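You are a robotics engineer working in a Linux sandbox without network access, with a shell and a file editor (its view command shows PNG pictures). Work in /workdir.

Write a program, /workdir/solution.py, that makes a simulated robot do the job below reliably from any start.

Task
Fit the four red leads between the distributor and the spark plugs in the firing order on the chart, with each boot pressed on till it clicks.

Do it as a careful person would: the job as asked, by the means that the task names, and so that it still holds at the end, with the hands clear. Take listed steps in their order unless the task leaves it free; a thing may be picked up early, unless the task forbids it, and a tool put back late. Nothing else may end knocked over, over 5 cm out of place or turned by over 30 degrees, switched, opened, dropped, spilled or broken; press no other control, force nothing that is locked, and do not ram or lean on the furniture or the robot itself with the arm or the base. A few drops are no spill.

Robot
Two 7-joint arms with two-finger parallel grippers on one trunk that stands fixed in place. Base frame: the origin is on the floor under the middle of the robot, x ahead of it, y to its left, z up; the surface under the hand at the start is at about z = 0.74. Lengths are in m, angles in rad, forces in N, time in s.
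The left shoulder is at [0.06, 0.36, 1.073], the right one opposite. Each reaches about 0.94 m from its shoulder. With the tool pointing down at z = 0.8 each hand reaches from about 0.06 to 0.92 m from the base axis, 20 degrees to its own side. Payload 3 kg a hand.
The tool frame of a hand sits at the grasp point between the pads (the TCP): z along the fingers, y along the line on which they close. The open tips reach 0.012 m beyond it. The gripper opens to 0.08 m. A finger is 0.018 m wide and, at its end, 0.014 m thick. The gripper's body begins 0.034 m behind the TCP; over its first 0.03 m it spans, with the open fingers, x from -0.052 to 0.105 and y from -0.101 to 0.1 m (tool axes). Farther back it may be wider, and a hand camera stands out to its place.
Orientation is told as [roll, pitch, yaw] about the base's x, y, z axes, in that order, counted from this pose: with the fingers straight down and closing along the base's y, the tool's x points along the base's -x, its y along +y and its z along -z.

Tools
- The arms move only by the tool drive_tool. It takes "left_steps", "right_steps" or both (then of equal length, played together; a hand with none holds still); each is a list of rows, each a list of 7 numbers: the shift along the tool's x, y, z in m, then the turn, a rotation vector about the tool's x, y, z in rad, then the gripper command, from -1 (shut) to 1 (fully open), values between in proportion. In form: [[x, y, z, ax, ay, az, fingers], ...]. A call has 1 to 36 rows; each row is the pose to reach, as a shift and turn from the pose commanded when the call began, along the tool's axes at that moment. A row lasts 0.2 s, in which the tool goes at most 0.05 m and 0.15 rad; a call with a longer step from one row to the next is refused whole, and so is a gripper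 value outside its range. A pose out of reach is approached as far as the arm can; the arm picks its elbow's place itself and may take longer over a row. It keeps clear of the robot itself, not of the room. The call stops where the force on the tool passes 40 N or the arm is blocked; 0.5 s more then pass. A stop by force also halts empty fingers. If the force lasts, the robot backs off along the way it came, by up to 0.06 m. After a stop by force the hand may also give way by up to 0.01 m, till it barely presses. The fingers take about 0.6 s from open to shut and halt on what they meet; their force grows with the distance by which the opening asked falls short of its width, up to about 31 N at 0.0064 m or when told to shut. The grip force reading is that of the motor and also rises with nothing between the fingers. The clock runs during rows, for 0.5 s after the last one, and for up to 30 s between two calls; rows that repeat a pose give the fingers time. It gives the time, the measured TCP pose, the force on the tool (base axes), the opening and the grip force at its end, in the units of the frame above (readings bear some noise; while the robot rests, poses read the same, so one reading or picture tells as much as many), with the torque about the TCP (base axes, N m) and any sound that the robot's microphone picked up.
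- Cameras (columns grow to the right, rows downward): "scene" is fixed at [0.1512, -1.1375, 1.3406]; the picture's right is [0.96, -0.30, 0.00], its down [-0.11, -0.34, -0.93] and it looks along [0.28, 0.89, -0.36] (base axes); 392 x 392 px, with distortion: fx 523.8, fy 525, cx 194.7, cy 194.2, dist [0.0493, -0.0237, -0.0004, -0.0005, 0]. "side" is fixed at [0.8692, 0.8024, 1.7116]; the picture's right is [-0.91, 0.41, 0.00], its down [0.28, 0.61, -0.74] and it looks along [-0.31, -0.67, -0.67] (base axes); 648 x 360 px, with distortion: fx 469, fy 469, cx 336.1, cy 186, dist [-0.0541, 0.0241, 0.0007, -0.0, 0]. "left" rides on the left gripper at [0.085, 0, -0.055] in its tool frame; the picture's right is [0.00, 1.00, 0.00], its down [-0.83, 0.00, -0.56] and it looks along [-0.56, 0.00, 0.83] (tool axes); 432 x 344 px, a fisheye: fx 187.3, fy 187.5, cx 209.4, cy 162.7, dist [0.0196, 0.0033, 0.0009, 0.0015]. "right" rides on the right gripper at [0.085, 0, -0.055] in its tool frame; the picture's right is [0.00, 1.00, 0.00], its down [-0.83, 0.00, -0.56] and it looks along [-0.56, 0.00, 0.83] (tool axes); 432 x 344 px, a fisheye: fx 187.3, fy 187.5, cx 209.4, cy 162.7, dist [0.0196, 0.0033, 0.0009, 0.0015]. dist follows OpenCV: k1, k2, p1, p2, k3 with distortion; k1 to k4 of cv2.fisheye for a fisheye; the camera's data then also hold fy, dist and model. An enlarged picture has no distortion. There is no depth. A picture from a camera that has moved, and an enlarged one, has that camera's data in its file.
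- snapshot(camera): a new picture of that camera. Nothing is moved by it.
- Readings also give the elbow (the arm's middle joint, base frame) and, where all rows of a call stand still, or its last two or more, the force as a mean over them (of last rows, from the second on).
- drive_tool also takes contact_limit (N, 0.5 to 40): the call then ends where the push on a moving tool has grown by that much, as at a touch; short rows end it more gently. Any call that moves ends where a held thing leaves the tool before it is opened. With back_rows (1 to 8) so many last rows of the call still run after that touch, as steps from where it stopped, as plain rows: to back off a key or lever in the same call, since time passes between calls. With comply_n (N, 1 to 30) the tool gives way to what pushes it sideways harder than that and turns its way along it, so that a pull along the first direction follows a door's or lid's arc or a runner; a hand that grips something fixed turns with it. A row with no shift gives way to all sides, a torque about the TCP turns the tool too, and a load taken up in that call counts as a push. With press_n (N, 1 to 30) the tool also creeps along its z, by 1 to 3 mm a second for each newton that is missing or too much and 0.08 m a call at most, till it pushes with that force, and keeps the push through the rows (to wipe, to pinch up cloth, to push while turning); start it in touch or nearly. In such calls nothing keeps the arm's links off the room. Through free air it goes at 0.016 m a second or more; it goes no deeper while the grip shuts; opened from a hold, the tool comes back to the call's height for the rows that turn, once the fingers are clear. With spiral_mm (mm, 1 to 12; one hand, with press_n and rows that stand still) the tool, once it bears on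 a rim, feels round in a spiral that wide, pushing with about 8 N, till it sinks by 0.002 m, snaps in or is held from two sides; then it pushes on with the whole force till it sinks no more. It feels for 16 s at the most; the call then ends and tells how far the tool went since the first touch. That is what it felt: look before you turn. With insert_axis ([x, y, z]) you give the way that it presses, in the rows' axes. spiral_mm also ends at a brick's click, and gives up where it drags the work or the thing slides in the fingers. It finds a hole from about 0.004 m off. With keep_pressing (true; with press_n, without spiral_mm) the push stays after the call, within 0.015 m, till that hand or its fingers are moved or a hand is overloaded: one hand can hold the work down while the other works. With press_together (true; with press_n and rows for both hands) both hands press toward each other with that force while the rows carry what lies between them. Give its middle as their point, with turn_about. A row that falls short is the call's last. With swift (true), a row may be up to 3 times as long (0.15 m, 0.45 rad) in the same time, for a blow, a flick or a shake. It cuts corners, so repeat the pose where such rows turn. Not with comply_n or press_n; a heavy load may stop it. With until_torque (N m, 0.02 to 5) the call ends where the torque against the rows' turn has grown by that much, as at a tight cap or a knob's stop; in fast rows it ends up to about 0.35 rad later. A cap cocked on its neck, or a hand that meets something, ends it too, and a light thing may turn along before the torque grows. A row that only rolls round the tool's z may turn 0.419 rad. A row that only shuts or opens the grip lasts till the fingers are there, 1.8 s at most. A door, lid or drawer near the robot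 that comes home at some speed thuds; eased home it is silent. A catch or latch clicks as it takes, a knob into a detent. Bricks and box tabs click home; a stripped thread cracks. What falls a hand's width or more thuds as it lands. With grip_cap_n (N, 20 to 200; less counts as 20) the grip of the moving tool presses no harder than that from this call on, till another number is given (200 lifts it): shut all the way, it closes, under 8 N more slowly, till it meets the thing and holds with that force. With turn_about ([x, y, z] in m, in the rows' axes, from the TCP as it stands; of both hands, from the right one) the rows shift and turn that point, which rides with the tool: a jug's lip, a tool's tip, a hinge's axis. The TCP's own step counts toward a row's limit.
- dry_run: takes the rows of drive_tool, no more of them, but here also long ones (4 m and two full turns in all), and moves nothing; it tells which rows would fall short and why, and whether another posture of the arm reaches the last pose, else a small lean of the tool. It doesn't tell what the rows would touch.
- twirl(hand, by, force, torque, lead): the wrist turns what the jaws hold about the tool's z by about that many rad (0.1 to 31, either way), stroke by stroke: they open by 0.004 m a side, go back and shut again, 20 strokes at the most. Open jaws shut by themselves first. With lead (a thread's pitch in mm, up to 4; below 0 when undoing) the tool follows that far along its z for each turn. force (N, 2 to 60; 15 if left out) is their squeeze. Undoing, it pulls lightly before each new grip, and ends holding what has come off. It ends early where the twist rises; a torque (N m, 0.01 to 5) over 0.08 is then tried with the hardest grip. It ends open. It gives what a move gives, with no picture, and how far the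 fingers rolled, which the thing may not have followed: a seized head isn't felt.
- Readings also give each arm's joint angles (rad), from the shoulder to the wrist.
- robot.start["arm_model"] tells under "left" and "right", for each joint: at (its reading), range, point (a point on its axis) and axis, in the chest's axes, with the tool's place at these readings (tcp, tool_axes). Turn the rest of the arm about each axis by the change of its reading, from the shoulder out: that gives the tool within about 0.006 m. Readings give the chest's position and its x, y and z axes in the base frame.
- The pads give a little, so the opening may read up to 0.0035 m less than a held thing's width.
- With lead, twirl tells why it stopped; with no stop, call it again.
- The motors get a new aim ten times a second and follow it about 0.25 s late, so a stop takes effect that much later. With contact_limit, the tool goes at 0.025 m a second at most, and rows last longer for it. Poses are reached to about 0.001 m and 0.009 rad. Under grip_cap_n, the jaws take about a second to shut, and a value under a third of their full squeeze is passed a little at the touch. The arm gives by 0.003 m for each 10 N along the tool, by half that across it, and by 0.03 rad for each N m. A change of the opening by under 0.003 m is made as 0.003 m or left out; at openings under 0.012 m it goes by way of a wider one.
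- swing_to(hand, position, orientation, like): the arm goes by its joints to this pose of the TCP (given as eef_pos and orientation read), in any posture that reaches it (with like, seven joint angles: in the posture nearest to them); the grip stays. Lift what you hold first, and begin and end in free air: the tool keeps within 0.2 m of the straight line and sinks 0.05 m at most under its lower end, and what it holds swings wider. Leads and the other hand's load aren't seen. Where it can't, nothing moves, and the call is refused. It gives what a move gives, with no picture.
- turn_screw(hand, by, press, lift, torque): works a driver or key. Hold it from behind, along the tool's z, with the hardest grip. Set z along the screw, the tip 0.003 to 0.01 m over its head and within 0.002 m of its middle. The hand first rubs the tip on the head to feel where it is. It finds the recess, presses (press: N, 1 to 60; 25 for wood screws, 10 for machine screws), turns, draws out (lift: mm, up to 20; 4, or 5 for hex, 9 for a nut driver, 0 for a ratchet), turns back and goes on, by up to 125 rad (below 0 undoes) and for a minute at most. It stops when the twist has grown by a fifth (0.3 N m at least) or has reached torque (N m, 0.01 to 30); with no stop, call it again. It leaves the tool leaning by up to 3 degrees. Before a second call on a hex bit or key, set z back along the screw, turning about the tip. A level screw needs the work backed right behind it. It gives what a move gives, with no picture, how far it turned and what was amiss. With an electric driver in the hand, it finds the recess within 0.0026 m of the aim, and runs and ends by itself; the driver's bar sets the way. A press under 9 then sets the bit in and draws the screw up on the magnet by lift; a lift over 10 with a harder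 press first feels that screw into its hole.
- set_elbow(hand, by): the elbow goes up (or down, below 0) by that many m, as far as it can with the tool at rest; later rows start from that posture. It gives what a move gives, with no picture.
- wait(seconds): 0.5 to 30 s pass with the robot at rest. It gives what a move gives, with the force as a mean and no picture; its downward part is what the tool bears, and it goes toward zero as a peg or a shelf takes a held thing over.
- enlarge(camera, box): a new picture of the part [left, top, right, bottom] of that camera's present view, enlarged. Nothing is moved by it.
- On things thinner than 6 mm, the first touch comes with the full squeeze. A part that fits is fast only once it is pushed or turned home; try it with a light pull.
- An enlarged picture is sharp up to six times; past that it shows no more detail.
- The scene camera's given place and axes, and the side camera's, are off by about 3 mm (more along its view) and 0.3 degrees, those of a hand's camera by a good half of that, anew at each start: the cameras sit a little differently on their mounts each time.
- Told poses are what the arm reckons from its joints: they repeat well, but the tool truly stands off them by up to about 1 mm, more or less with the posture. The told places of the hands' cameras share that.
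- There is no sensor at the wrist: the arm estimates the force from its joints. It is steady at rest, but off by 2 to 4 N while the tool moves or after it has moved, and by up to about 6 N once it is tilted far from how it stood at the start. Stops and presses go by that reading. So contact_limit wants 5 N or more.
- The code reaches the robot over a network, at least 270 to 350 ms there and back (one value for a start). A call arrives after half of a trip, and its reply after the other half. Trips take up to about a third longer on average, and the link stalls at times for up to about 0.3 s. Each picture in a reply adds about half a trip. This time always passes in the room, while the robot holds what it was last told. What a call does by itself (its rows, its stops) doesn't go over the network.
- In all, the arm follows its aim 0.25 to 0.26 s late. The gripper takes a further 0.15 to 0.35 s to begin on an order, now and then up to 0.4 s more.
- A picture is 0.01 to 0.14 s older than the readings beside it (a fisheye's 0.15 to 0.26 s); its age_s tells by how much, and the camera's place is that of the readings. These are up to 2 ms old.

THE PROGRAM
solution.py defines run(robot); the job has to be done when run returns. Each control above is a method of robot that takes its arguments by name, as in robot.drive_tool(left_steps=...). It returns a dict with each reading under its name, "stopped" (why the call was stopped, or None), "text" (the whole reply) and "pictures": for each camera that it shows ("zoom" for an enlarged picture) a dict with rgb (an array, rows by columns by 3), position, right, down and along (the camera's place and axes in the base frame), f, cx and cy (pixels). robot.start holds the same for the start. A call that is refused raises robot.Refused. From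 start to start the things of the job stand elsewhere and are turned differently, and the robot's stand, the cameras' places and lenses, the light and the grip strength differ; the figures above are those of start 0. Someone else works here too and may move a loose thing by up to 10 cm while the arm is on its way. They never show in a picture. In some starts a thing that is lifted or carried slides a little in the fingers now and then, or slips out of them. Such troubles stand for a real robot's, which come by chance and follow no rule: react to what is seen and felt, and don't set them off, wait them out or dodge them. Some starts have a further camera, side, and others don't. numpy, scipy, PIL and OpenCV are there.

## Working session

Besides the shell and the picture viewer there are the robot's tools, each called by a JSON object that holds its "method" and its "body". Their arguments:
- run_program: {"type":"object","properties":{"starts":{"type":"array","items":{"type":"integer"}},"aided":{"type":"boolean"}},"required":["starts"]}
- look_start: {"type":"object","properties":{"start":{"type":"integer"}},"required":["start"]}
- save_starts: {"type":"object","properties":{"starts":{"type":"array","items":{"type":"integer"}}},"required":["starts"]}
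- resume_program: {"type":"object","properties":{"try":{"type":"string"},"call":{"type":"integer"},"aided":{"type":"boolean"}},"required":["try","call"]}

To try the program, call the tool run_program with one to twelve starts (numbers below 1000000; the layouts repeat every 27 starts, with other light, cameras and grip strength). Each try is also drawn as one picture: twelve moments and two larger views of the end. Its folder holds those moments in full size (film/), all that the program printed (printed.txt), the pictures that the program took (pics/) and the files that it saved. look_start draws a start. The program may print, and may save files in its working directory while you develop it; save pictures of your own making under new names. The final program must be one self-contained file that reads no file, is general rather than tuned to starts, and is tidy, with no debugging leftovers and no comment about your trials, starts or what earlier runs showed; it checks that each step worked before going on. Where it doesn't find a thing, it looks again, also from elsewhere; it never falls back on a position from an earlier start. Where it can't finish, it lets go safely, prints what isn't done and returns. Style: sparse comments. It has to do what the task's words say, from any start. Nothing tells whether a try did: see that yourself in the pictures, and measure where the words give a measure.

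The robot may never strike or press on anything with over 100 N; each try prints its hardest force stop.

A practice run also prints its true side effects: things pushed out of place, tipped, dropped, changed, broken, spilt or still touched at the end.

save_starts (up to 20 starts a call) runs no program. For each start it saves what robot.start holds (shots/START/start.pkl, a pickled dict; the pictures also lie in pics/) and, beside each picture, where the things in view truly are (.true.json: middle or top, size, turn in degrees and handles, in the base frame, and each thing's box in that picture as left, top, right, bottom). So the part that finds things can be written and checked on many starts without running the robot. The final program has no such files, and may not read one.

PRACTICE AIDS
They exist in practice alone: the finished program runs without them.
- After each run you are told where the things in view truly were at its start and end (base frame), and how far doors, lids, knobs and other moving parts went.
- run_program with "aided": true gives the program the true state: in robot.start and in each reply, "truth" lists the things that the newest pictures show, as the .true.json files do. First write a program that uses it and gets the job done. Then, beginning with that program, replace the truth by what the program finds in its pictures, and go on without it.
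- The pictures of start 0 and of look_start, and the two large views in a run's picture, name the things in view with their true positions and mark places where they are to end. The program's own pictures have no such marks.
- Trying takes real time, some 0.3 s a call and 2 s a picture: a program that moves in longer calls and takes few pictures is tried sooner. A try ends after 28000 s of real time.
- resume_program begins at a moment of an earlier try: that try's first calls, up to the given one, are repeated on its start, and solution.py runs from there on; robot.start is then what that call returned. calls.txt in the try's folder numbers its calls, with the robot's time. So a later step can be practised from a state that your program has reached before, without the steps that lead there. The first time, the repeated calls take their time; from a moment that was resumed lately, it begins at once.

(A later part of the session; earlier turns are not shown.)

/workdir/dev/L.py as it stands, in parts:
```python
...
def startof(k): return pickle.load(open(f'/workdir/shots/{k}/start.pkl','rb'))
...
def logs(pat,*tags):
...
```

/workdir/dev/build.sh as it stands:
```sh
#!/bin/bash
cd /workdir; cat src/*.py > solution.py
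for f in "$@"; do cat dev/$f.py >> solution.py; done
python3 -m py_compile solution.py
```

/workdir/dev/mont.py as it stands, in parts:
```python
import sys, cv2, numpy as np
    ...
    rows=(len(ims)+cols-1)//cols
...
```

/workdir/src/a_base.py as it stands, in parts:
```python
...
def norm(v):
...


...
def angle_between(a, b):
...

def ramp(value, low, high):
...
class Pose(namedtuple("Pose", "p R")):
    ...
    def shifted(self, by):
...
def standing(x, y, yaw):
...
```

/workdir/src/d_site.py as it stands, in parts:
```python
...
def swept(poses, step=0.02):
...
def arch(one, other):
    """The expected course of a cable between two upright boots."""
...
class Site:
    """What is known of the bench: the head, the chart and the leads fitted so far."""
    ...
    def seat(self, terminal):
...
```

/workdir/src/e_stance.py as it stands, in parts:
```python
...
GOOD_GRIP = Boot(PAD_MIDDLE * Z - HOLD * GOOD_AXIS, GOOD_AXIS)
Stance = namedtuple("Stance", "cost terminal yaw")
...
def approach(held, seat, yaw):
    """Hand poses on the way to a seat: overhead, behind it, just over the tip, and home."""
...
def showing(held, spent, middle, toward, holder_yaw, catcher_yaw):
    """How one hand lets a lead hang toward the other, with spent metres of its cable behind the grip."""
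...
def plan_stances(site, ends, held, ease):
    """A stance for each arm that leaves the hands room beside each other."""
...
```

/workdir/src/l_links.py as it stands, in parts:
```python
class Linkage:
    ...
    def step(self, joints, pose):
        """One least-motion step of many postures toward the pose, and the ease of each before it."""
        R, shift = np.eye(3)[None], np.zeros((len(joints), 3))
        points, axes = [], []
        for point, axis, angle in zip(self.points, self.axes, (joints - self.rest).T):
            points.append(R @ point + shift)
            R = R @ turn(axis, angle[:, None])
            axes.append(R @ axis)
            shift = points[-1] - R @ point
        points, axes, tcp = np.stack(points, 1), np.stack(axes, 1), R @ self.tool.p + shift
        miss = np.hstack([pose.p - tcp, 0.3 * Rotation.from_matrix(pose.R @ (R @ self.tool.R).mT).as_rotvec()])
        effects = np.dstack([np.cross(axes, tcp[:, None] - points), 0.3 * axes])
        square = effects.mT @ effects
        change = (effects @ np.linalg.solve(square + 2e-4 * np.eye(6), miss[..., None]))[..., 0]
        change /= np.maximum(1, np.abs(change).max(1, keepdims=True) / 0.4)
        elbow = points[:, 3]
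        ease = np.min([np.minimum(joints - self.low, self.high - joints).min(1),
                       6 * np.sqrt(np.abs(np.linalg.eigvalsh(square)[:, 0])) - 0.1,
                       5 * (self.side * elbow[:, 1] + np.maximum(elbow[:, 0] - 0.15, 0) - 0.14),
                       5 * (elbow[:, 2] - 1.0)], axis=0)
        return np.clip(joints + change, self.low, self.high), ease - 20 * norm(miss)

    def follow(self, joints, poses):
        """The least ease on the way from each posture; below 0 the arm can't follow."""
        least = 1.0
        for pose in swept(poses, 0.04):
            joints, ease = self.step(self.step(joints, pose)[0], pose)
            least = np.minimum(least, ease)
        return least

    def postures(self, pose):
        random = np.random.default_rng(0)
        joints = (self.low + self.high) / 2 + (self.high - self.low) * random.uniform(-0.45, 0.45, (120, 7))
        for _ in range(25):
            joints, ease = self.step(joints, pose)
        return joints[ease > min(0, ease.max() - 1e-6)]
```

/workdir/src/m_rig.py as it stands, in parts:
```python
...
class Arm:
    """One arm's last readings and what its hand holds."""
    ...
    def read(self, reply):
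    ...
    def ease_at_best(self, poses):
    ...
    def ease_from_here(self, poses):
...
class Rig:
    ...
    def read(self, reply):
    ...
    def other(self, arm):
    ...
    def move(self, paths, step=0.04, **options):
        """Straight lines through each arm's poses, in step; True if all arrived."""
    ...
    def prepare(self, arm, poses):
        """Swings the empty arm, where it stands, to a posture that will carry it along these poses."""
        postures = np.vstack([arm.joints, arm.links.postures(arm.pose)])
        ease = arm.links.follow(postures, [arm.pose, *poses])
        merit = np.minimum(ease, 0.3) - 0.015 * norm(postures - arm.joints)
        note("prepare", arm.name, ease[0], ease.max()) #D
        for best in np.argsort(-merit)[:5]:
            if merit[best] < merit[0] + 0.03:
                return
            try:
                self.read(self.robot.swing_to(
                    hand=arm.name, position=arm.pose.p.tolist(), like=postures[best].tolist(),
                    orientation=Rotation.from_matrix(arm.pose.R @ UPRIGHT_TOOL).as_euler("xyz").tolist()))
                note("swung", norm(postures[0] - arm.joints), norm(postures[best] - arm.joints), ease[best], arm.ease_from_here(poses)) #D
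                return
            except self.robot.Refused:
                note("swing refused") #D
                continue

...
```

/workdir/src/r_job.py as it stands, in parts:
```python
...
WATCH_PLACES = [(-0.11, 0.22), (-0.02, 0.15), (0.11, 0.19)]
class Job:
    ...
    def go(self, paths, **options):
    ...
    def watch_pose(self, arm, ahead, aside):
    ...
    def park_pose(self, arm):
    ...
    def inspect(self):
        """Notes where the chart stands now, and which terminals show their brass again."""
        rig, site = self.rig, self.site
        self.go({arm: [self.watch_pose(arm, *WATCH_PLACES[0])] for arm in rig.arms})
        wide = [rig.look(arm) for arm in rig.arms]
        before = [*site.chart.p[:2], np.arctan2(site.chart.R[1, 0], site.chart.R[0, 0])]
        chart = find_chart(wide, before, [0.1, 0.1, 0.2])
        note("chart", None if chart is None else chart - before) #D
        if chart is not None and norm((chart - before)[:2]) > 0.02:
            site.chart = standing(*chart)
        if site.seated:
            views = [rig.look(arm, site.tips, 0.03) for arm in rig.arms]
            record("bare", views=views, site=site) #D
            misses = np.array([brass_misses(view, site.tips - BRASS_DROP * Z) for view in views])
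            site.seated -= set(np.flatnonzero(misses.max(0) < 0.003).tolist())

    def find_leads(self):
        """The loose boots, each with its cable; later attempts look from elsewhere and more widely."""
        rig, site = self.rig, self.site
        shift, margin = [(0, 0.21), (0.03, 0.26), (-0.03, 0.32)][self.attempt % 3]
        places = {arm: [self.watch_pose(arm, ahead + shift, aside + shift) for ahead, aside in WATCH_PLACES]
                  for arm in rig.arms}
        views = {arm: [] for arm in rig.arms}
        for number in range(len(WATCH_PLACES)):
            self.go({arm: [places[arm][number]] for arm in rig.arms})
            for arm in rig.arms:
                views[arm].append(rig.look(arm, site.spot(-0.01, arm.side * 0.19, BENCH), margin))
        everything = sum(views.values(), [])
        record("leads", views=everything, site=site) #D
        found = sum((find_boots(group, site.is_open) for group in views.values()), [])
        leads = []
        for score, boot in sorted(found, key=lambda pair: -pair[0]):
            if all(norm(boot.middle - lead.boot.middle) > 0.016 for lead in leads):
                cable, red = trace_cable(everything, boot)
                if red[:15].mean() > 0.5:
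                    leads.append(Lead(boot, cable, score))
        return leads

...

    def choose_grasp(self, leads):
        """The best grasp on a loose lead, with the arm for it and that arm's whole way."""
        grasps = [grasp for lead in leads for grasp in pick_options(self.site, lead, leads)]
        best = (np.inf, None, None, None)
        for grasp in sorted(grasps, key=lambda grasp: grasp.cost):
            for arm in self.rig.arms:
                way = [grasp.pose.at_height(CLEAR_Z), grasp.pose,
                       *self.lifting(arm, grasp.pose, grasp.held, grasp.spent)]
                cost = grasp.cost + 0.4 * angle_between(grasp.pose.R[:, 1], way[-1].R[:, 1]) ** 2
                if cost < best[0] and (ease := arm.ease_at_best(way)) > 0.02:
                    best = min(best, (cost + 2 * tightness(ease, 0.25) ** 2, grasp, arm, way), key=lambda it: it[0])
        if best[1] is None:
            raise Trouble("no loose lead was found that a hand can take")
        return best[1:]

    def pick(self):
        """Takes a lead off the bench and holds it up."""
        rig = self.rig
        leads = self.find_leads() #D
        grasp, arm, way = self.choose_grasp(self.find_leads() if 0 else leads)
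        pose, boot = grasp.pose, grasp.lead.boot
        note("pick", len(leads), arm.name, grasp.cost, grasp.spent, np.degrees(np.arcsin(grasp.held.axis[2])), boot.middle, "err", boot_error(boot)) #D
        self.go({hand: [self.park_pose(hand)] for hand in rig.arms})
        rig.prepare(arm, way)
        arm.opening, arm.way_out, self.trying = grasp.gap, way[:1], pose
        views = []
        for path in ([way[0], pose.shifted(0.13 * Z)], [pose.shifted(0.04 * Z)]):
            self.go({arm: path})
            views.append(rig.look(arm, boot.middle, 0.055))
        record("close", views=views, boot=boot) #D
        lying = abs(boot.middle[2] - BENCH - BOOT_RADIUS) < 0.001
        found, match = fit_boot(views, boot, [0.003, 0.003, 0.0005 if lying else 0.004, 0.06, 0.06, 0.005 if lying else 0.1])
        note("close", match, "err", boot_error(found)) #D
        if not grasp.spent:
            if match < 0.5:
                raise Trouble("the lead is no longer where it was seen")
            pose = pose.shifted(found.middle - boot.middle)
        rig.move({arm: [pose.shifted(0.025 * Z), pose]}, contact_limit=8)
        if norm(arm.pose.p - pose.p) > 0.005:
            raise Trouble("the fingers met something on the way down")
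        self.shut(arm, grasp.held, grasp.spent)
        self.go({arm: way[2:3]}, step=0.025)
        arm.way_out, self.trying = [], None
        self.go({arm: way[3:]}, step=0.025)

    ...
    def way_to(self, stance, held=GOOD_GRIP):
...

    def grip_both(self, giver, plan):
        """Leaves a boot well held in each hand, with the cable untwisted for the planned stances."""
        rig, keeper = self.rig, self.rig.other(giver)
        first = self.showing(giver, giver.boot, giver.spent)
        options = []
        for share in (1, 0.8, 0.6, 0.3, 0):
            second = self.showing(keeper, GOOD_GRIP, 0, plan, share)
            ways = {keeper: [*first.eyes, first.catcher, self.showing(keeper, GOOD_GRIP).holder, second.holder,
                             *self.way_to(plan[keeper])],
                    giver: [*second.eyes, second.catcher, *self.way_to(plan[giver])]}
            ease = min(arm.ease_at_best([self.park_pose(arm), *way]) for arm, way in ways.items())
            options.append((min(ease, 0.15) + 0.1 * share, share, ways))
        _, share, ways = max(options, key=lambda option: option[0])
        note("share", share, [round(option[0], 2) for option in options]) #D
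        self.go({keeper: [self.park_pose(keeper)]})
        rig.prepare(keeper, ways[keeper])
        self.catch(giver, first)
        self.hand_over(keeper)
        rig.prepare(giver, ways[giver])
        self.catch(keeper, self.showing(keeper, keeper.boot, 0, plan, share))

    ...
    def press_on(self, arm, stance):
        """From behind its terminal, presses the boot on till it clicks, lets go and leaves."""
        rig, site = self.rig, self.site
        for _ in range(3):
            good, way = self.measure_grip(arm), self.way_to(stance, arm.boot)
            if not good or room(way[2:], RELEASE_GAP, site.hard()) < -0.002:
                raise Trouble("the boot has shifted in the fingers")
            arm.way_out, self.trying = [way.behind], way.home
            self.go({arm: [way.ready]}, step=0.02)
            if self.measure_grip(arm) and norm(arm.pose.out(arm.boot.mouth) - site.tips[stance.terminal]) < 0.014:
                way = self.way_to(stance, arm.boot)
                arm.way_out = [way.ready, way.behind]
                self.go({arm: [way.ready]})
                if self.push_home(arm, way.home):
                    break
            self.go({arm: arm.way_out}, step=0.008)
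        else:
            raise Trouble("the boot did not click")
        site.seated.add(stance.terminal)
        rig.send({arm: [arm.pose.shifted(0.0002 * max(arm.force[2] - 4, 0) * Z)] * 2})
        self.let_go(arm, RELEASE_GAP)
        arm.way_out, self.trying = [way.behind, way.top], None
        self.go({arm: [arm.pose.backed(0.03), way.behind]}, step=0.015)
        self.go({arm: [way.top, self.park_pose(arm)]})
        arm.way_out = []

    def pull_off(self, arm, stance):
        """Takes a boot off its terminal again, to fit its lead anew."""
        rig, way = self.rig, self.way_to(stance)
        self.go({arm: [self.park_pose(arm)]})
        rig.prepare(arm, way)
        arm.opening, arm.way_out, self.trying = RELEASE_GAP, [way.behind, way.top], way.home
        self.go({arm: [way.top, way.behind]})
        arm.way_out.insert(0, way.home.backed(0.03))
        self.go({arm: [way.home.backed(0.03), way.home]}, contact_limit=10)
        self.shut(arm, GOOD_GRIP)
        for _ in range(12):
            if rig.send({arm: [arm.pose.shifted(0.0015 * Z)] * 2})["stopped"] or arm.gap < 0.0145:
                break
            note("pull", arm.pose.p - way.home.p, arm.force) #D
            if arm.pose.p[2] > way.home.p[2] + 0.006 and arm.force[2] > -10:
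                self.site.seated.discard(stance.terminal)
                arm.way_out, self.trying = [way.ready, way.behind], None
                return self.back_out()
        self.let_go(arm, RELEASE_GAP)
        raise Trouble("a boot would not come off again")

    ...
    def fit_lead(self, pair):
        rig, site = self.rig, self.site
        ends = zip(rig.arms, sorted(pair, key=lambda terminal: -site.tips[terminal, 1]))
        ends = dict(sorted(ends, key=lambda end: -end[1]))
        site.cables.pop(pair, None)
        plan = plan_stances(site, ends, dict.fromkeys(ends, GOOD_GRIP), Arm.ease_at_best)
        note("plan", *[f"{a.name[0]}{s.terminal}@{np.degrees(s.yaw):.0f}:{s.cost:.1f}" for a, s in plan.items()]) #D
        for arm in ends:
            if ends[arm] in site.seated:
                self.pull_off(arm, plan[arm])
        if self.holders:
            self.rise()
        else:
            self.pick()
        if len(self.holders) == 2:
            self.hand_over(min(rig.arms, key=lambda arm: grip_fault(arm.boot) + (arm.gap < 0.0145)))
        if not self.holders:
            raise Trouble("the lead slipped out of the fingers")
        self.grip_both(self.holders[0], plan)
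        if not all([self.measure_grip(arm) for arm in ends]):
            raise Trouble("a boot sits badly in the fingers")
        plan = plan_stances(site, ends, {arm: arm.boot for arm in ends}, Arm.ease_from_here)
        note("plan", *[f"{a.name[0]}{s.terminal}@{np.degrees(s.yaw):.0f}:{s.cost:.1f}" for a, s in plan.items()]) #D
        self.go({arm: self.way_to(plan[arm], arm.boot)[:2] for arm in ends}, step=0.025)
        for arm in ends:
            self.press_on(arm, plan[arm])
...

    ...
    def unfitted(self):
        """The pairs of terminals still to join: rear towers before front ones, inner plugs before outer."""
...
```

```bash
cd /workdir && sed -i 's/5 \* (elbow\[:, 2\] - 1.0)/5 * (elbow[:, 2] - 0.9)/' src/l_links.py && cat > dev/t11.py <<'EOF'
from L import *
class R: start=startof(0)
def detail(arm,way,names):
    L=arm.links; q=L.postures(way[-1]); e=L.follow(q,way[::-1]); q=q[e.argmax()][None]
    print(' ',arm.name,len(e),'single',' '.join(f'{n}:{arm.ease_at_best([p]):.2f}' for n,p in zip(names,way)))
    for a,b,n in zip(way[::-1],way[-2::-1],names[-2::-1]):
        m=1
        for p in swept([a,b],0.04):
            q,x=L.step(L.step(q,p)[0],p); m=min(m,x[0])
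        print('     ',n,f'{m:.2f}',np.round(q[0],1)) if m<0.15 else 0
print(np.round(Job(R).rig.left.links.low,2),np.round(Job(R).rig.left.links.high,2))
for k,plans in ((0,[((3,5),(7,140)),((4,-140),(0,-10))]),(3,[((3,-185),(7,15))])):
    R.start=startof(k); J=Job(R); e=next(logs(f'016_start{k}','leads')); site=J.site=e.site
    for pl in plans:
        plan={a:Stance(0,t,np.radians(y)) for a,(t,y) in zip(J.rig.arms,pl)}; print(k,pl)
        for giver in J.rig.arms:
            keeper=J.rig.other(giver); first=J.showing(giver,GOOD_GRIP)
            second = J.showing(keeper, GOOD_GRIP, 0, plan, 1)
            ways = {keeper: [*first.eyes, first.catcher, J.showing(keeper, GOOD_GRIP).holder, second.holder,*J.way_to(plan[keeper])], giver: [*second.eyes, second.catcher, *J.way_to(plan[giver])]}
            for arm,way in ways.items():
                way=[J.park_pose(arm),*way]
                if arm.ease_at_best(way)<0.1: detail(arm,way,'park e1 e2 catch'.split()+(['show0','show1'] if arm is keeper else [])+'top behind ready home'.split())
EOF
cd dev && python3 t11.py
```

```text
[-2.86 -1.73 -2.86  0.1  -2.86 -0.58 -3.65] [2.86 1.73 2.86 3.04 2.86 3.12 2.08]
0 ((3, 5), (7, 140))
  left 3 single park:0.79 e1:0.69 e2:0.78 catch:0.49 top:0.40 behind:0.25 ready:0.18 home:0.15
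      ready 0.08 [-0.3  1.1  1.3  2.  -2.1  1.4  2. ]
      behind 0.04 [-0.3  1.   1.4  2.1 -2.   1.5  2. ]
      top 0.07 [-0.4  0.9  1.7  2.  -1.8  1.6  1.8]
      park 0.11 [-1.2  1.6  2.3  2.  -1.1  2.1 -0.5]
  left 3 single park:0.79 e1:0.79 e2:0.67 catch:0.73 show0:0.61 show1:0.70 top:0.40 behind:0.25 ready:0.18 home:0.15
      ready 0.08 [-0.3  1.1  1.3  2.  -2.1  1.4  2. ]
      behind 0.04 [-0.3  1.   1.4  2.1 -2.   1.5  2. ]
      top 0.07 [-0.4  0.9  1.7  2.  -1.8  1.6  1.8]
      catch -0.09 [-0.9  1.7  1.8  2.1 -1.3  1.2 -0.3]
      e2 0.01 [-0.8  1.4  2.   1.8 -1.1  1.6 -0.5]
0 ((4, -140), (0, -10))
  right 3 single park:0.79 e1:0.69 e2:0.76 catch:0.76 show0:0.67 show1:0.83 top:0.44 behind:0.16 ready:0.20 home:0.18
      show0 0.09 [-0.6  1.5  2.4  1.7 -1.3  2.2 -0.3]
      catch -1.72 [-1.1  1.7  1.9  2.2 -1.3  1.4 -0.5]
      e2 -0.55 [-1.2  1.6  2.2  2.2 -1.   1.7 -0.4]
  right 3 single park:0.79 e1:0.59 e2:0.77 catch:0.41 top:0.44 behind:0.16 ready:0.20 home:0.18
      e2 0.05 [-0.4  1.6  2.3  2.2 -1.7  2.3  1.7]
      e1 -0.16 [-0.7  1.7  2.4  2.4 -1.5  2.4  1.7]
      park -1.12 [-1.2  1.7  2.4  2.  -1.2  2.3 -0.6]
3 ((3, -185), (7, 15))
  right 17 single park:0.58 e1:0.70 e2:0.45 catch:0.40 show0:0.81 show1:0.50 top:0.14 behind:0.11 ready:0.22 home:0.20
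      ready -0.00 [-0.5 -1.5  2.   2.8  2.6  0.6 -0.8]
      behind 0.00 [-0.2 -1.4  2.   3.   2.5  0.5 -0.8]
      top -0.63 [ 0.  -1.4  1.   3.   1.2  0.5 -0.3]
      show1 -0.22 [-0.4 -1.4  0.8  2.7  0.5  0.9 -0.6]
  left 38 single park:0.58 e1:0.45 e2:0.70 catch:0.40 show0:0.81 show1:0.04 top:0.38 behind:0.50 ready:0.62 home:0.62
      show1 0.01 [ 0.5  0.8  0.4  0.6  0.1  2.8 -1.8]
      show0 0.04 [ 0.3 -0.5  0.2  2.2  0.2  1.4 -1.1]
      catch 0.15 [ 0.5 -0.4  0.   2.7  0.9  0.8 -1.7]
  right 17 single park:0.58 e1:0.26 e2:0.30 catch:0.08 top:0.14 behind:0.11 ready:0.22 home:0.20
      ready -0.00 [-0.5 -1.5  2.   2.8  2.6  0.6 -0.8]
      behind 0.00 [-0.2 -1.4  2.   3.   2.5  0.5 -0.8]
      top -0.63 [ 0.  -1.4  1.   3.   1.2  0.5 -0.3]
      catch -0.08 [-0.2 -1.1  1.2  3.   1.3  0.3 -0.5]
      e2 -0.40 [-0.2 -1.4  0.6  2.8  0.7  1.3 -0.3]
```

```bash
cd /workdir && cat > dev/t12.py <<'EOF'
from L import *
class R: start=startof(0)
J=Job(R)
def dense(L,pose):
    r=np.random.default_rng(0); q=L.low+(L.high-L.low)*r.uniform(0.03,0.97,(3000,7))
    for _ in range(50): q,e=L.step(q,pose)
    return q[e>-0.001]
for hx,hy,a,t,yaw in ((0.55,-0.05,0,3,5),(0.55,-0.05,1,1,15),(0.55,-0.05,1,0,-10),(0.4,0,1,0,-5),(0.4,0,1,1,5),(0.4,0,1,7,15)):
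    arm=J.rig.arms[a]; L=arm.links; site=Site(standing(hx,hy,0),None,None)
    way=approach(GOOD_GRIP,site.seat(t),np.radians(yaw)); q=dense(L,way[-1]); e=L.follow(q,way[::-1])
    print(hx,arm.name,t,yaw,len(q))
    seen=[]
    for i in np.argsort(-e):
        if all(norm(q[i]-s)>1.0 for s in seen) and e[i]>-0.02 and len(seen)<5:
            seen.append(q[i]); print('    ',f'{e[i]:.2f}',np.round(q[i],2))
EOF
cd dev && python3 t12.py
```

```text
0.55 left 3 5 127
     0.21 [-0.34  1.48  1.46  2.06 -2.44  1.67  1.82]
     0.03 [ 2.82 -1.39 -1.72  2.05 -2.37  1.61  1.88]
0.55 right 1 15 446
     0.29 [ 2.21 -1.18 -1.74  2.52 -2.49  1.1   1.75]
     0.29 [-0.94  1.24  1.41  2.52 -2.51  1.13  1.71]
     0.00 [-1.58 -0.41  2.18  2.28 -2.79  0.24 -2.99]
     -0.01 [ 1.57  0.42 -0.97  2.28 -2.8   0.24 -2.97]
0.55 right 0 -10 106
     0.16 [ 2.52 -1.54 -1.65  2.4  -2.48  1.83  1.87]
     0.15 [-0.62  1.56  1.5   2.4  -2.49  1.84  1.86]
0.4 right 0 -5 495
     0.06 [-0.43 -1.62  1.85  2.49  1.41  0.58  0.53]
     0.04 [-0.67 -0.82  1.74  2.58 -0.68  0.14  2.01]
     0.00 [-0.4   1.64  1.52  2.58 -2.46  2.14  2.01]
0.4 right 1 5 413
     0.11 [-0.39 -1.58  1.92  2.61  1.83  0.48  0.06]
     0.07 [-0.66  1.49  1.49  2.76 -2.46  1.86  1.93]
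     0.05 [ 2.48 -1.51 -1.65  2.76 -2.48  1.87  1.92]
0.4 right 7 15 839
     0.04 [-0.14  0.11  0.74  2.81 -2.67  0.72 -3.37]
```

```bash
cd /workdir && cat runs/017_start13/printed.txt | cut -c1-150 | head -20; cat > dev/t13.py <<'EOF'
from L import *
class R: start=startof(0)
J=Job(R)
for hx,hy,a,t,yaw in ((0.55,-0.05,0,3,5),(0.55,-0.05,0,3,-10),(0.55,-0.05,1,1,15),(0.55,-0.05,1,0,-10),(0.4,0,1,0,-5)):
    arm=J.rig.arms[a]; L=arm.links; J.site=site=Site(standing(hx,hy,0),None,None)
    way=[arm.pose,J.park_pose(arm),*approach(GOOD_GRIP,site.seat(t),np.radians(yaw))]
    q=arm.joints[None]; print(hx,arm.name,t,yaw)
    for x,y in zip(way,way[1:]):
        for p in swept([x,y],0.04): q,e=L.step(L.step(q,p)[0],p)
        print('   ',np.round(q[0],2),np.round(e,2))
EOF
cd dev && python3 t13.py
```

```text
park True [ 0.15 -0.3  -0.29  2.18  0.09  1.28 -1.72] [ 0.05 -0.39  1.4 ] None []
elbow [ 1.66 -1.49 -0.98  2.08 -1.04  1.91 -0.8 ] [ 0.16 -0.66  1.14] None []
eye True [ 1.86 -0.86 -0.97  2.16 -0.8   1.44  0.85] [ 0.19 -0.54  1.31] None []
top True [ 1.56 -0.93 -0.96  2.66 -1.75  0.83  1.42] [ 0.12 -0.59  1.3 ] None []
behind True [ 1.68 -0.82 -1.24  2.71 -2.12  0.77  1.74] [ 0.16 -0.56  1.31] None []
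True
top True [ 1.55 -0.92 -0.95  2.66 -1.75  0.82  1.43] [ 0.12 -0.58  1.3 ] None []
park True [ 1.51 -1.26 -1.06  2.1  -0.88  1.72 -0.92] [ 0.12 -0.65  1.21] None []
swing [ 0.15 -0.3  -0.29  2.18  0.09  1.27 -1.72] [ 0.05 -0.39  1.4 ] None []
elbow [ 1.66 -1.49 -0.98  2.08 -1.05  1.91 -0.8 ] [ 0.16 -0.66  1.14] None []
eye True [ 1.85 -0.72 -0.97  2.13 -0.73  1.42  1.17] [ 0.17 -0.51  1.34] None []
top True [ 1.56 -0.67 -0.79  2.58 -1.57  1.03  1.76] [ 0.12 -0.51  1.36] None []
behind True [ 1.64 -0.45 -0.98  2.64 -1.77  0.87  2.06] [ 0.13 -0.45  1.38] None []
True
top True [ 1.56 -0.67 -0.78  2.58 -1.56  1.04  1.76] [ 0.12 -0.51  1.36] None []
park True [ 1.52 -1.26 -1.06  2.09 -0.88  1.72 -0.92] [ 0.12 -0.65  1.21] None []
swing [ 0.16 -0.3  -0.3   2.18  0.09  1.28 -1.73] [ 0.05 -0.39  1.4 ] None []
elbow [ 1.66 -1.49 -0.98  2.08 -1.04  1.91 -0.8 ] [ 0.16 -0.66  1.15] None []
eye True [ 1.57 -0.9  -0.54  2.46 -0.58  1.44  1.16] [ 0.1  -0.56  1.32] None []
top True [ 1.32 -1.01 -0.31  2.92 -1.29  1.04  1.63] [ 0.03 -0.58  1.31] None []
0.55 left 3 5
    [ 0.34 -0.39 -0.25  2.15  0.08  1.36 -1.48] [0.75]
    [-0.84 -0.56  1.56  2.14 -0.41  0.44  1.31] [-0.31]
    [-1.1  -0.81  1.87  2.22 -0.37  0.16  1.51] [-0.25]
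    [-1.31 -0.89  1.99  2.11 -0.35  0.09  1.51] [-0.34]
    [-1.34 -0.96  2.02  2.1  -0.34  0.06  1.54] [-0.38]
0.55 left 3 -10
    [ 0.34 -0.39 -0.25  2.15  0.08  1.36 -1.48] [0.75]
    [-0.77 -0.5   1.45  2.29 -0.33  0.14  1.01] [-0.39]
    [-1.14 -0.79  1.87  2.35 -0.27 -0.18  1.21] [-0.26]
    [-1.38 -0.87  2.02  2.19 -0.27 -0.22  1.23] [-0.33]
    [-1.4  -0.94  2.06  2.18 -0.24 -0.26  1.26] [-0.37]
0.55 right 1 15
    [ 0.06 -0.36 -0.21  2.12  0.1   1.41 -1.72] [0.74]
    [-0.21 -0.55  0.96  2.7   0.7  -0.05 -0.1 ] [0.08]
    [-1.27 -0.31  2.06  2.77  0.43 -0.58  0.2 ] [-0.34]
    [-1.59 -0.5   2.26  2.63  0.2  -0.58  0.43] [-0.52]
    [-1.66 -0.59  2.33  2.61  0.17 -0.58  0.5 ] [-0.9]
0.55 right 0 -10
    [ 0.06 -0.36 -0.21  2.12  0.1   1.41 -1.72] [0.74]
    [-0.59 -0.97  1.32  2.45  0.41  0.42  0.73] [-0.34]
    [-0.81 -0.98  1.76  2.53  0.51  0.11  0.89] [-0.21]
    [-1.07 -0.97  1.91  2.44  0.5  -0.02  0.87] [-0.33]
    [-1.12 -1.01  1.99  2.42  0.51 -0.06  0.9 ] [-0.38]
0.4 right 0 -5
    [ 0.22 -0.88 -0.22  2.48  0.    1.52 -1.5 ] [0.5]
    [-0.22 -1.33  1.27  2.54  0.66  0.74  0.69] [0.14]
    [-0.28 -1.3   1.69  2.62  0.88  0.47  0.82] [0.25]
    [-0.5  -1.23  1.83  2.56  0.96  0.29  0.74] [-0.01]
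    [-0.54 -1.24  1.91  2.54  0.99  0.24  0.76] [-0.05]
```

```bash
cd /workdir && python3 - <<'EOF'
s=open('src/l_links.py').read()
a=s.index('    def postures')
s=s[:a]+'''    def postures(self, pose):
        """Many postures that reach the pose; the least bad one if none does."""
        random = np.random.default_rng(0)
        joints = self.low + (self.high - self.low) * random.uniform(0.05, 0.95, (250, 7))
        for steps in (16, 8, 8):
            for _ in range(steps):
                joints, ease = self.step(joints, pose)
            found = joints[ease > min(0, ease.max() - 1e-6)]
            near = joints[np.argsort(-ease)[:max(len(found), 30)]]
            lonely = 1 / (norm(near[:, None] - near) < 0.6).sum(1)
            joints = random.choice(near, 150, p=lonely / lonely.sum()) + random.normal(0, 0.35, (150, 7))
        return found


'''
open('src/l_links.py','w').write(s)
EOF
cat > dev/t10.py <<'EOF'
from L import *
class R: start=startof(0)
for k,dx in ((0,0),(3,0),(6,0),(0,-0.05)):
    R.start=startof(k); J=Job(R); e=next(logs(f'016_start{k}','leads')); s=e.site; site=J.site=Site(s.head.shifted(dx*X),s.chart.shifted(dx*X),s.wiring)
    for pair in J.unfitted():
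        t0=time.time()
        ends = zip(J.rig.arms, sorted(pair, key=lambda terminal: -site.tips[terminal, 1]))
        ends = dict(sorted(ends, key=lambda end: -end[1]))
        plan = plan_stances(site, ends, dict.fromkeys(ends, GOOD_GRIP), Arm.ease_at_best)
        o=''; t1=time.time()
        for giver in J.rig.arms:
            keeper=J.rig.other(giver); first=J.showing(giver,GOOD_GRIP); o+=' |'
            for share in (1,.7,.4):
                second = J.showing(keeper, GOOD_GRIP, 0, plan, share)
                ways = {keeper: [*first.eyes, first.catcher, J.showing(keeper, GOOD_GRIP).holder, second.holder,*J.way_to(plan[keeper])], giver: [*second.eyes, second.catcher, *J.way_to(plan[giver])]}
                o+=' '+'/'.join(f'{arm.ease_at_best([Pose(J.park_pose(arm).p,way[0].R), *way]):.2f}' for arm, way in ways.items())
        print(k,dx,*[f"{a.name[0]}{s.terminal}@{np.degrees(s.yaw):.0f}:{s.cost:.1f}/{a.ease_at_best(J.way_to(s)):.2f}" for a, s in plan.items()],o,f'{t1-t0:.0f}s')
        site.seated|=set(pair); site.cables[pair] = arch(*(site.seat(terminal).neck for terminal in pair))
EOF
cd dev && python3 t10.py
```

```text
0 0 r6@90:0.0/0.68 l2@-90:0.0/0.67  | 0.47/0.50 0.47/0.50 0.47/0.50 | 0.34/0.63 0.34/0.63 0.34/0.63 5s
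0 0 r7@140:0.1/0.55 l3@5:1.3/0.22  | 0.30/0.10 0.46/0.09 0.53/0.09 | 0.00/0.55 -0.02/0.55 -0.02/0.55 3s
0 0 l5@-90:0.0/0.68 r1@15:0.2/0.29  | 0.09/0.56 0.09/0.56 0.08/0.56 | 0.45/0.23 0.45/0.24 0.45/0.25 4s
0 0 l4@-140:0.1/0.53 r0@-5:0.4/0.20  | -0.82/0.47 -0.81/0.53 -0.82/0.53 | 0.23/0.02 0.42/0.02 0.49/0.04 3s
3 0 r6@95:0.0/0.26 l2@-90:0.0/0.34  | 0.24/0.34 0.24/0.34 0.24/0.34 | 0.26/0.26 0.26/0.26 0.26/0.25 5s
3 0 r7@15:1.7/0.03 l3@-185:0.4/0.35  | -0.61/0.35 -0.61/0.35 -0.61/0.35 | 0.01/-0.61 0.23/-0.61 0.25/-0.61 3s
3 0 l5@-95:0.0/0.25 r1@10:0.9/0.11  | 0.05/0.25 0.11/0.25 0.11/0.25 | 0.24/0.11 0.24/0.04 0.24/0.08 4s
3 0 l4@-140:0.1/0.66 r0@-5:1.7/0.05  | 0.03/0.66 0.05/0.57 0.05/0.38 | 0.27/0.05 0.27/0.05 0.26/0.05 3s
6 0 r6@90:0.0/0.72 l2@-90:0.0/0.69  | 0.34/0.43 0.34/0.43 0.34/0.43 | 0.34/0.60 0.34/0.60 0.34/0.60 5s
6 0 r7@140:0.1/0.38 l3@5:1.2/0.27  | -0.28/0.18 0.22/0.18 0.38/0.18 | 0.04/0.38 0.04/0.38 0.04/0.37 3s
6 0 l5@-90:0.0/0.71 r1@15:0.2/0.38  | 0.16/0.50 0.16/0.50 0.16/0.50 | 0.44/0.30 0.44/0.30 0.44/0.30 4s
6 0 l4@-140:0.1/0.38 r0@-5:0.4/0.23  | -0.02/0.33 -0.03/0.38 -0.03/0.35 | 0.04/0.11 0.32/0.11 0.38/0.12 3s
0 -0.05 r6@90:0.0/0.51 l2@-90:0.0/0.63  | 0.49/0.51 0.49/0.51 0.49/0.51 | 0.40/0.50 0.40/0.50 0.40/0.50 5s
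0 -0.05 r7@140:0.1/0.67 l3@0:1.4/0.22  | 0.47/0.07 0.50/0.06 0.50/0.05 | -0.11/0.64 -0.11/0.67 -0.11/0.67 3s
0 -0.05 l5@-90:0.0/0.58 r1@5:0.4/0.19  | -0.37/0.53 -0.33/0.53 -0.34/0.53 | 0.46/0.03 0.46/0.04 0.46/0.06 4s
0 -0.05 l4@-140:0.1/0.65 r0@-5:0.7/0.14  | -1.24/0.58 -1.23/0.63 -1.23/0.65 | 0.40/-0.52 0.46/-0.45 0.46/-0.26 3s
```

```bash
cd /workdir && python3 - <<'EOF'
s=open('src/l_links.py').read()
a=s.index('        square = effects.mT @ effects'); b=s.index('    def follow')
s=s[:a]+'''        margin = np.minimum(joints - self.low, self.high - joints)
        free = effects
        for _ in range(2):
            change = (free @ np.linalg.solve(free.mT @ free + 2e-4 * np.eye(6), miss[..., None]))[..., 0]
            free = effects * ((margin > 0.02) | (change * (self.low + self.high - 2 * joints) > 0))[..., None]
        change /= np.maximum(1, np.abs(change).max(1, keepdims=True) / 0.4)
        usable, elbow = effects * ramp(margin, 0, 0.25)[..., None], points[:, 3]
        ease = np.min([margin.min(1) + 0.1,
                       6 * np.sqrt(np.abs(np.linalg.eigvalsh(usable.mT @ usable)[:, 0])) - 0.1,
                       5 * (self.side * elbow[:, 1] + np.maximum(elbow[:, 0] - 0.15, 0) - 0.14),
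                       5 * (elbow[:, 2] - 0.9)], axis=0)
        return np.clip(joints + change, self.low + 0.01, self.high - 0.01), ease - 20 * norm(miss)

'''+s[b:]
s=s.replace("joints, ease = self.step(self.step(joints, pose)[0], pose)","for _ in range(3):\n                joints, ease = self.step(joints, pose)")
s=s.replace("swept(poses, 0.04)","swept(poses, 0.05)")
open('src/l_links.py','w').write(s)
EOF
cd dev && python3 t10.py
```

```text
0 0 r6@90:0.0/0.75 l2@-90:0.0/0.73  | 0.67/0.59 0.67/0.59 0.67/0.59 | 0.58/0.72 0.58/0.72 0.58/0.72 7s
0 0 r7@140:0.1/0.58 l3@5:1.2/0.34  | 0.39/0.25 0.51/0.24 0.58/0.24 | 0.16/0.58 0.15/0.58 0.15/0.58 4s
0 0 l5@-90:0.0/0.70 r1@15:0.2/0.45  | 0.30/0.64 0.30/0.64 0.29/0.64 | 0.61/0.36 0.61/0.38 0.61/0.38 5s
0 0 l4@-140:0.1/0.56 r0@-5:0.4/0.33  | 0.10/0.49 0.10/0.56 0.10/0.56 | 0.34/0.15 0.49/0.15 0.56/0.18 4s
3 0 r6@90:0.0/0.38 l2@-90:0.0/0.50  | 0.37/0.50 0.37/0.50 0.37/0.50 | 0.49/0.37 0.49/0.37 0.49/0.37 7s
3 0 r7@10:0.2/0.24 l3@-185:0.4/0.38  | -0.56/0.38 -0.56/0.38 -0.56/0.38 | 0.04/-0.56 0.38/-0.56 0.38/-0.56 4s
3 0 l5@-90:0.0/0.38 r1@15:0.2/0.23  | 0.14/0.37 0.18/0.37 0.18/0.37 | 0.37/0.18 0.37/0.18 0.37/0.18 6s
3 0 l4@-140:0.1/0.78 r0@-5:0.8/0.14  | 0.05/0.77 0.12/0.72 0.12/0.59 | 0.49/0.10 0.49/0.12 0.49/0.12 4s
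6 0 r6@90:0.0/0.73 l2@-90:0.0/0.72  | 0.56/0.51 0.56/0.51 0.56/0.51 | 0.54/0.65 0.54/0.65 0.54/0.65 7s
6 0 r7@140:0.1/0.40 l3@5:1.2/0.38  | -0.26/0.32 0.27/0.31 0.40/0.31 | 0.21/0.40 0.21/0.40 0.21/0.40 4s
6 0 l5@-90:0.0/0.73 r1@15:0.2/0.50  | 0.34/0.58 0.34/0.58 0.34/0.58 | 0.57/0.44 0.57/0.44 0.57/0.44 5s
6 0 l4@-140:0.1/0.40 r0@-5:0.4/0.36  | 0.14/0.36 0.14/0.40 0.13/0.40 | 0.13/0.24 0.39/0.24 0.40/0.25 4s
0 -0.05 r6@90:0.0/0.65 l2@-90:0.0/0.73  | 0.65/0.58 0.65/0.58 0.65/0.58 | 0.61/0.65 0.61/0.65 0.61/0.65 7s
0 -0.05 r7@140:0.1/0.70 l3@5:1.2/0.30  | 0.58/0.16 0.65/0.16 0.69/0.16 | 0.11/0.68 0.12/0.70 0.12/0.70 4s
0 -0.05 l5@-90:0.0/0.67 r1@15:0.2/0.33  | 0.21/0.62 0.21/0.62 0.20/0.62 | 0.63/0.24 0.63/0.24 0.63/0.25 5s
0 -0.05 l4@-140:0.1/0.68 r0@-5:0.4/0.28  | 0.04/0.61 0.04/0.66 0.04/0.68 | 0.52/0.11 0.61/0.11 0.63/0.12 3s
```

```bash
cd /workdir && python3 - <<'EOF'
s=open('src/r_job.py').read()
s=s.replace('''        plan = plan_stances(site, ends, dict.fromkeys(ends, GOOD_GRIP), Arm.ease_at_best)
''','''        plan = plan_stances(site, ends, dict.fromkeys(ends, GOOD_GRIP), self.ease_from_catch)
''')
s=s.replace('''    def grip_both(self''','''    def ease_from_catch(self, arm, poses):
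        return arm.ease_at_best([self.showing(self.rig.other(arm), GOOD_GRIP).catcher, *poses])

    def grip_both(self''')
open('src/r_job.py','w').write(s)
EOF
cd dev && sed -i 's/Arm.ease_at_best)/J.ease_from_catch)/; s/((0,0),(3,0),(6,0),(0,-0.05))/((0,0),(3,0),(0,-0.05))/' t10.py && python3 t10.py
```

```text
0 0 r6@90:0.0/0.75 l2@-90:0.0/0.73  | 0.67/0.59 0.67/0.59 0.67/0.59 | 0.58/0.72 0.58/0.72 0.58/0.72 8s
0 0 r7@140:0.1/0.58 l3@5:1.3/0.34  | 0.39/0.25 0.51/0.24 0.58/0.24 | 0.16/0.58 0.15/0.58 0.15/0.58 5s
0 0 l5@-90:0.0/0.70 r1@15:0.2/0.45  | 0.30/0.64 0.30/0.64 0.29/0.64 | 0.61/0.36 0.61/0.38 0.61/0.38 6s
0 0 l4@-140:0.1/0.56 r0@-5:0.7/0.33  | 0.10/0.49 0.10/0.56 0.10/0.56 | 0.34/0.15 0.49/0.15 0.56/0.18 4s
3 0 r6@90:0.0/0.38 l2@-90:0.0/0.50  | 0.37/0.50 0.37/0.50 0.37/0.50 | 0.49/0.37 0.49/0.37 0.49/0.37 8s
3 0 r7@-5:1.1/0.13 l3@-185:0.4/0.38  | 0.07/0.38 0.13/0.38 0.13/0.38 | 0.04/0.13 0.38/0.11 0.38/0.13 5s
3 0 l5@-90:0.0/0.38 r1@15:0.4/0.23  | 0.14/0.37 0.18/0.37 0.18/0.37 | 0.37/0.18 0.37/0.18 0.37/0.18 6s
3 0 l4@-140:0.1/0.78 r0@-5:0.9/0.14  | 0.05/0.77 0.12/0.72 0.12/0.59 | 0.49/0.10 0.49/0.12 0.49/0.12 4s
0 -0.05 r6@90:0.0/0.65 l2@-90:0.0/0.73  | 0.65/0.58 0.65/0.58 0.65/0.58 | 0.61/0.65 0.61/0.65 0.61/0.65 8s
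0 -0.05 r7@140:0.1/0.70 l3@0:1.4/0.33  | 0.58/0.20 0.65/0.19 0.69/0.19 | 0.12/0.68 0.11/0.70 0.11/0.70 5s
0 -0.05 l5@-90:0.0/0.67 r1@15:0.2/0.33  | 0.21/0.62 0.21/0.62 0.20/0.62 | 0.63/0.24 0.63/0.24 0.63/0.25 6s
0 -0.05 l4@-140:0.1/0.68 r0@-5:1.0/0.28  | 0.04/0.61 0.04/0.66 0.04/0.68 | 0.52/0.11 0.61/0.11 0.63/0.12 4s
```

```bash
cd /workdir && python3 - <<'EOF'
s=open('src/r_job.py').read()
s=s.replace('''            ways = {keeper: [*first.eyes, first.catcher, self.showing(keeper, GOOD_GRIP).holder, second.holder,
                             *self.way_to(plan[keeper])],
                    giver: [*second.eyes, second.catcher, *self.way_to(plan[giver])]}
            ease = min(arm.ease_at_best([self.park_pose(arm), *way]) for arm, way in ways.items())
''','''            ways = {keeper: [self.park_pose(keeper), *first.eyes, first.catcher,
                             self.showing(keeper, GOOD_GRIP).holder, second.holder, *self.way_to(plan[keeper])],
                    giver: [Pose(self.park_pose(giver).p, second.eyes[0].R), *second.eyes, second.catcher,
                            *self.way_to(plan[giver])]}
            ease = min(arm.ease_at_best(way) for arm, way in ways.items())
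''')
s=s.replace("(min(ease, 0.15) + 0.1 * share","(min(ease, 0.2) + 0.15 * share")
s=s.replace('''        self.go({keeper: [self.park_pose(keeper)]})
        rig.prepare(keeper, ways[keeper])''','''        rig.prepare(keeper, ways[keeper])''')
s=s.replace('''        rig.prepare(giver, ways[giver])
''','''        rig.prepare(giver, ways[giver])
''')
s=s.replace('''        postures = np.vstack''','''        postures = np.vstack''')
s=s.replace("def choose_grasp(self, leads):","def choose_grasp(self, leads, plan):").replace("def pick(self):","def pick(self, plan):").replace("self.pick()","self.pick(plan)")
s=s.replace("if 0 else leads)","if 0 else leads, plan)")
s=s.replace('''                cost = grasp.cost + 0.4 * angle_between(grasp.pose.R[:, 1], way[-1].R[:, 1]) ** 2
''','''                cost = (grasp.cost + 0.4 * angle_between(grasp.pose.R[:, 1], way[-1].R[:, 1]) ** 2
                        + 0.8 * abs(plan[self.rig.other(arm)].yaw + arm.inward))
''')
s=s.replace('''        rig.prepare(arm, way)
        arm.opening, arm.way_out, self.trying = grasp.gap''','''        rig.prepare(arm, [self.park_pose(arm), *way])
        arm.opening, arm.way_out, self.trying = grasp.gap''')
s=s.replace('''        self.go({arm: [self.park_pose(arm)]})
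        rig.prepare(arm, way)''','''        rig.prepare(arm, [self.park_pose(arm), *way])''')
s=s.replace('''        self.go({arm: [self.watch_pose(arm, *WATCH_PLACES[0])] for arm in rig.arms})
        wide''','''        for arm in rig.arms:
            way = [self.watch_pose(arm, *place) for place in WATCH_PLACES]
            if arm.ease_from_here(way) < 0.15:
                rig.prepare(arm, [self.park_pose(arm), *way])
        self.go({arm: [self.watch_pose(arm, *WATCH_PLACES[0])] for arm in rig.arms})
        wide''')
open('src/r_job.py','w').write(s)
s=open('src/m_rig.py').read()
s=s.replace('''        """Swings the empty arm, where it stands, to a posture that will carry it along these poses."""
''','''        """Takes the empty hand to the first pose, and there to a posture that will carry it along the others."""
        self.move({arm: poses[:1]})
''')
open('src/m_rig.py','w').write(s)
EOF
dev/build.sh hook
```

```text
(no output)
```

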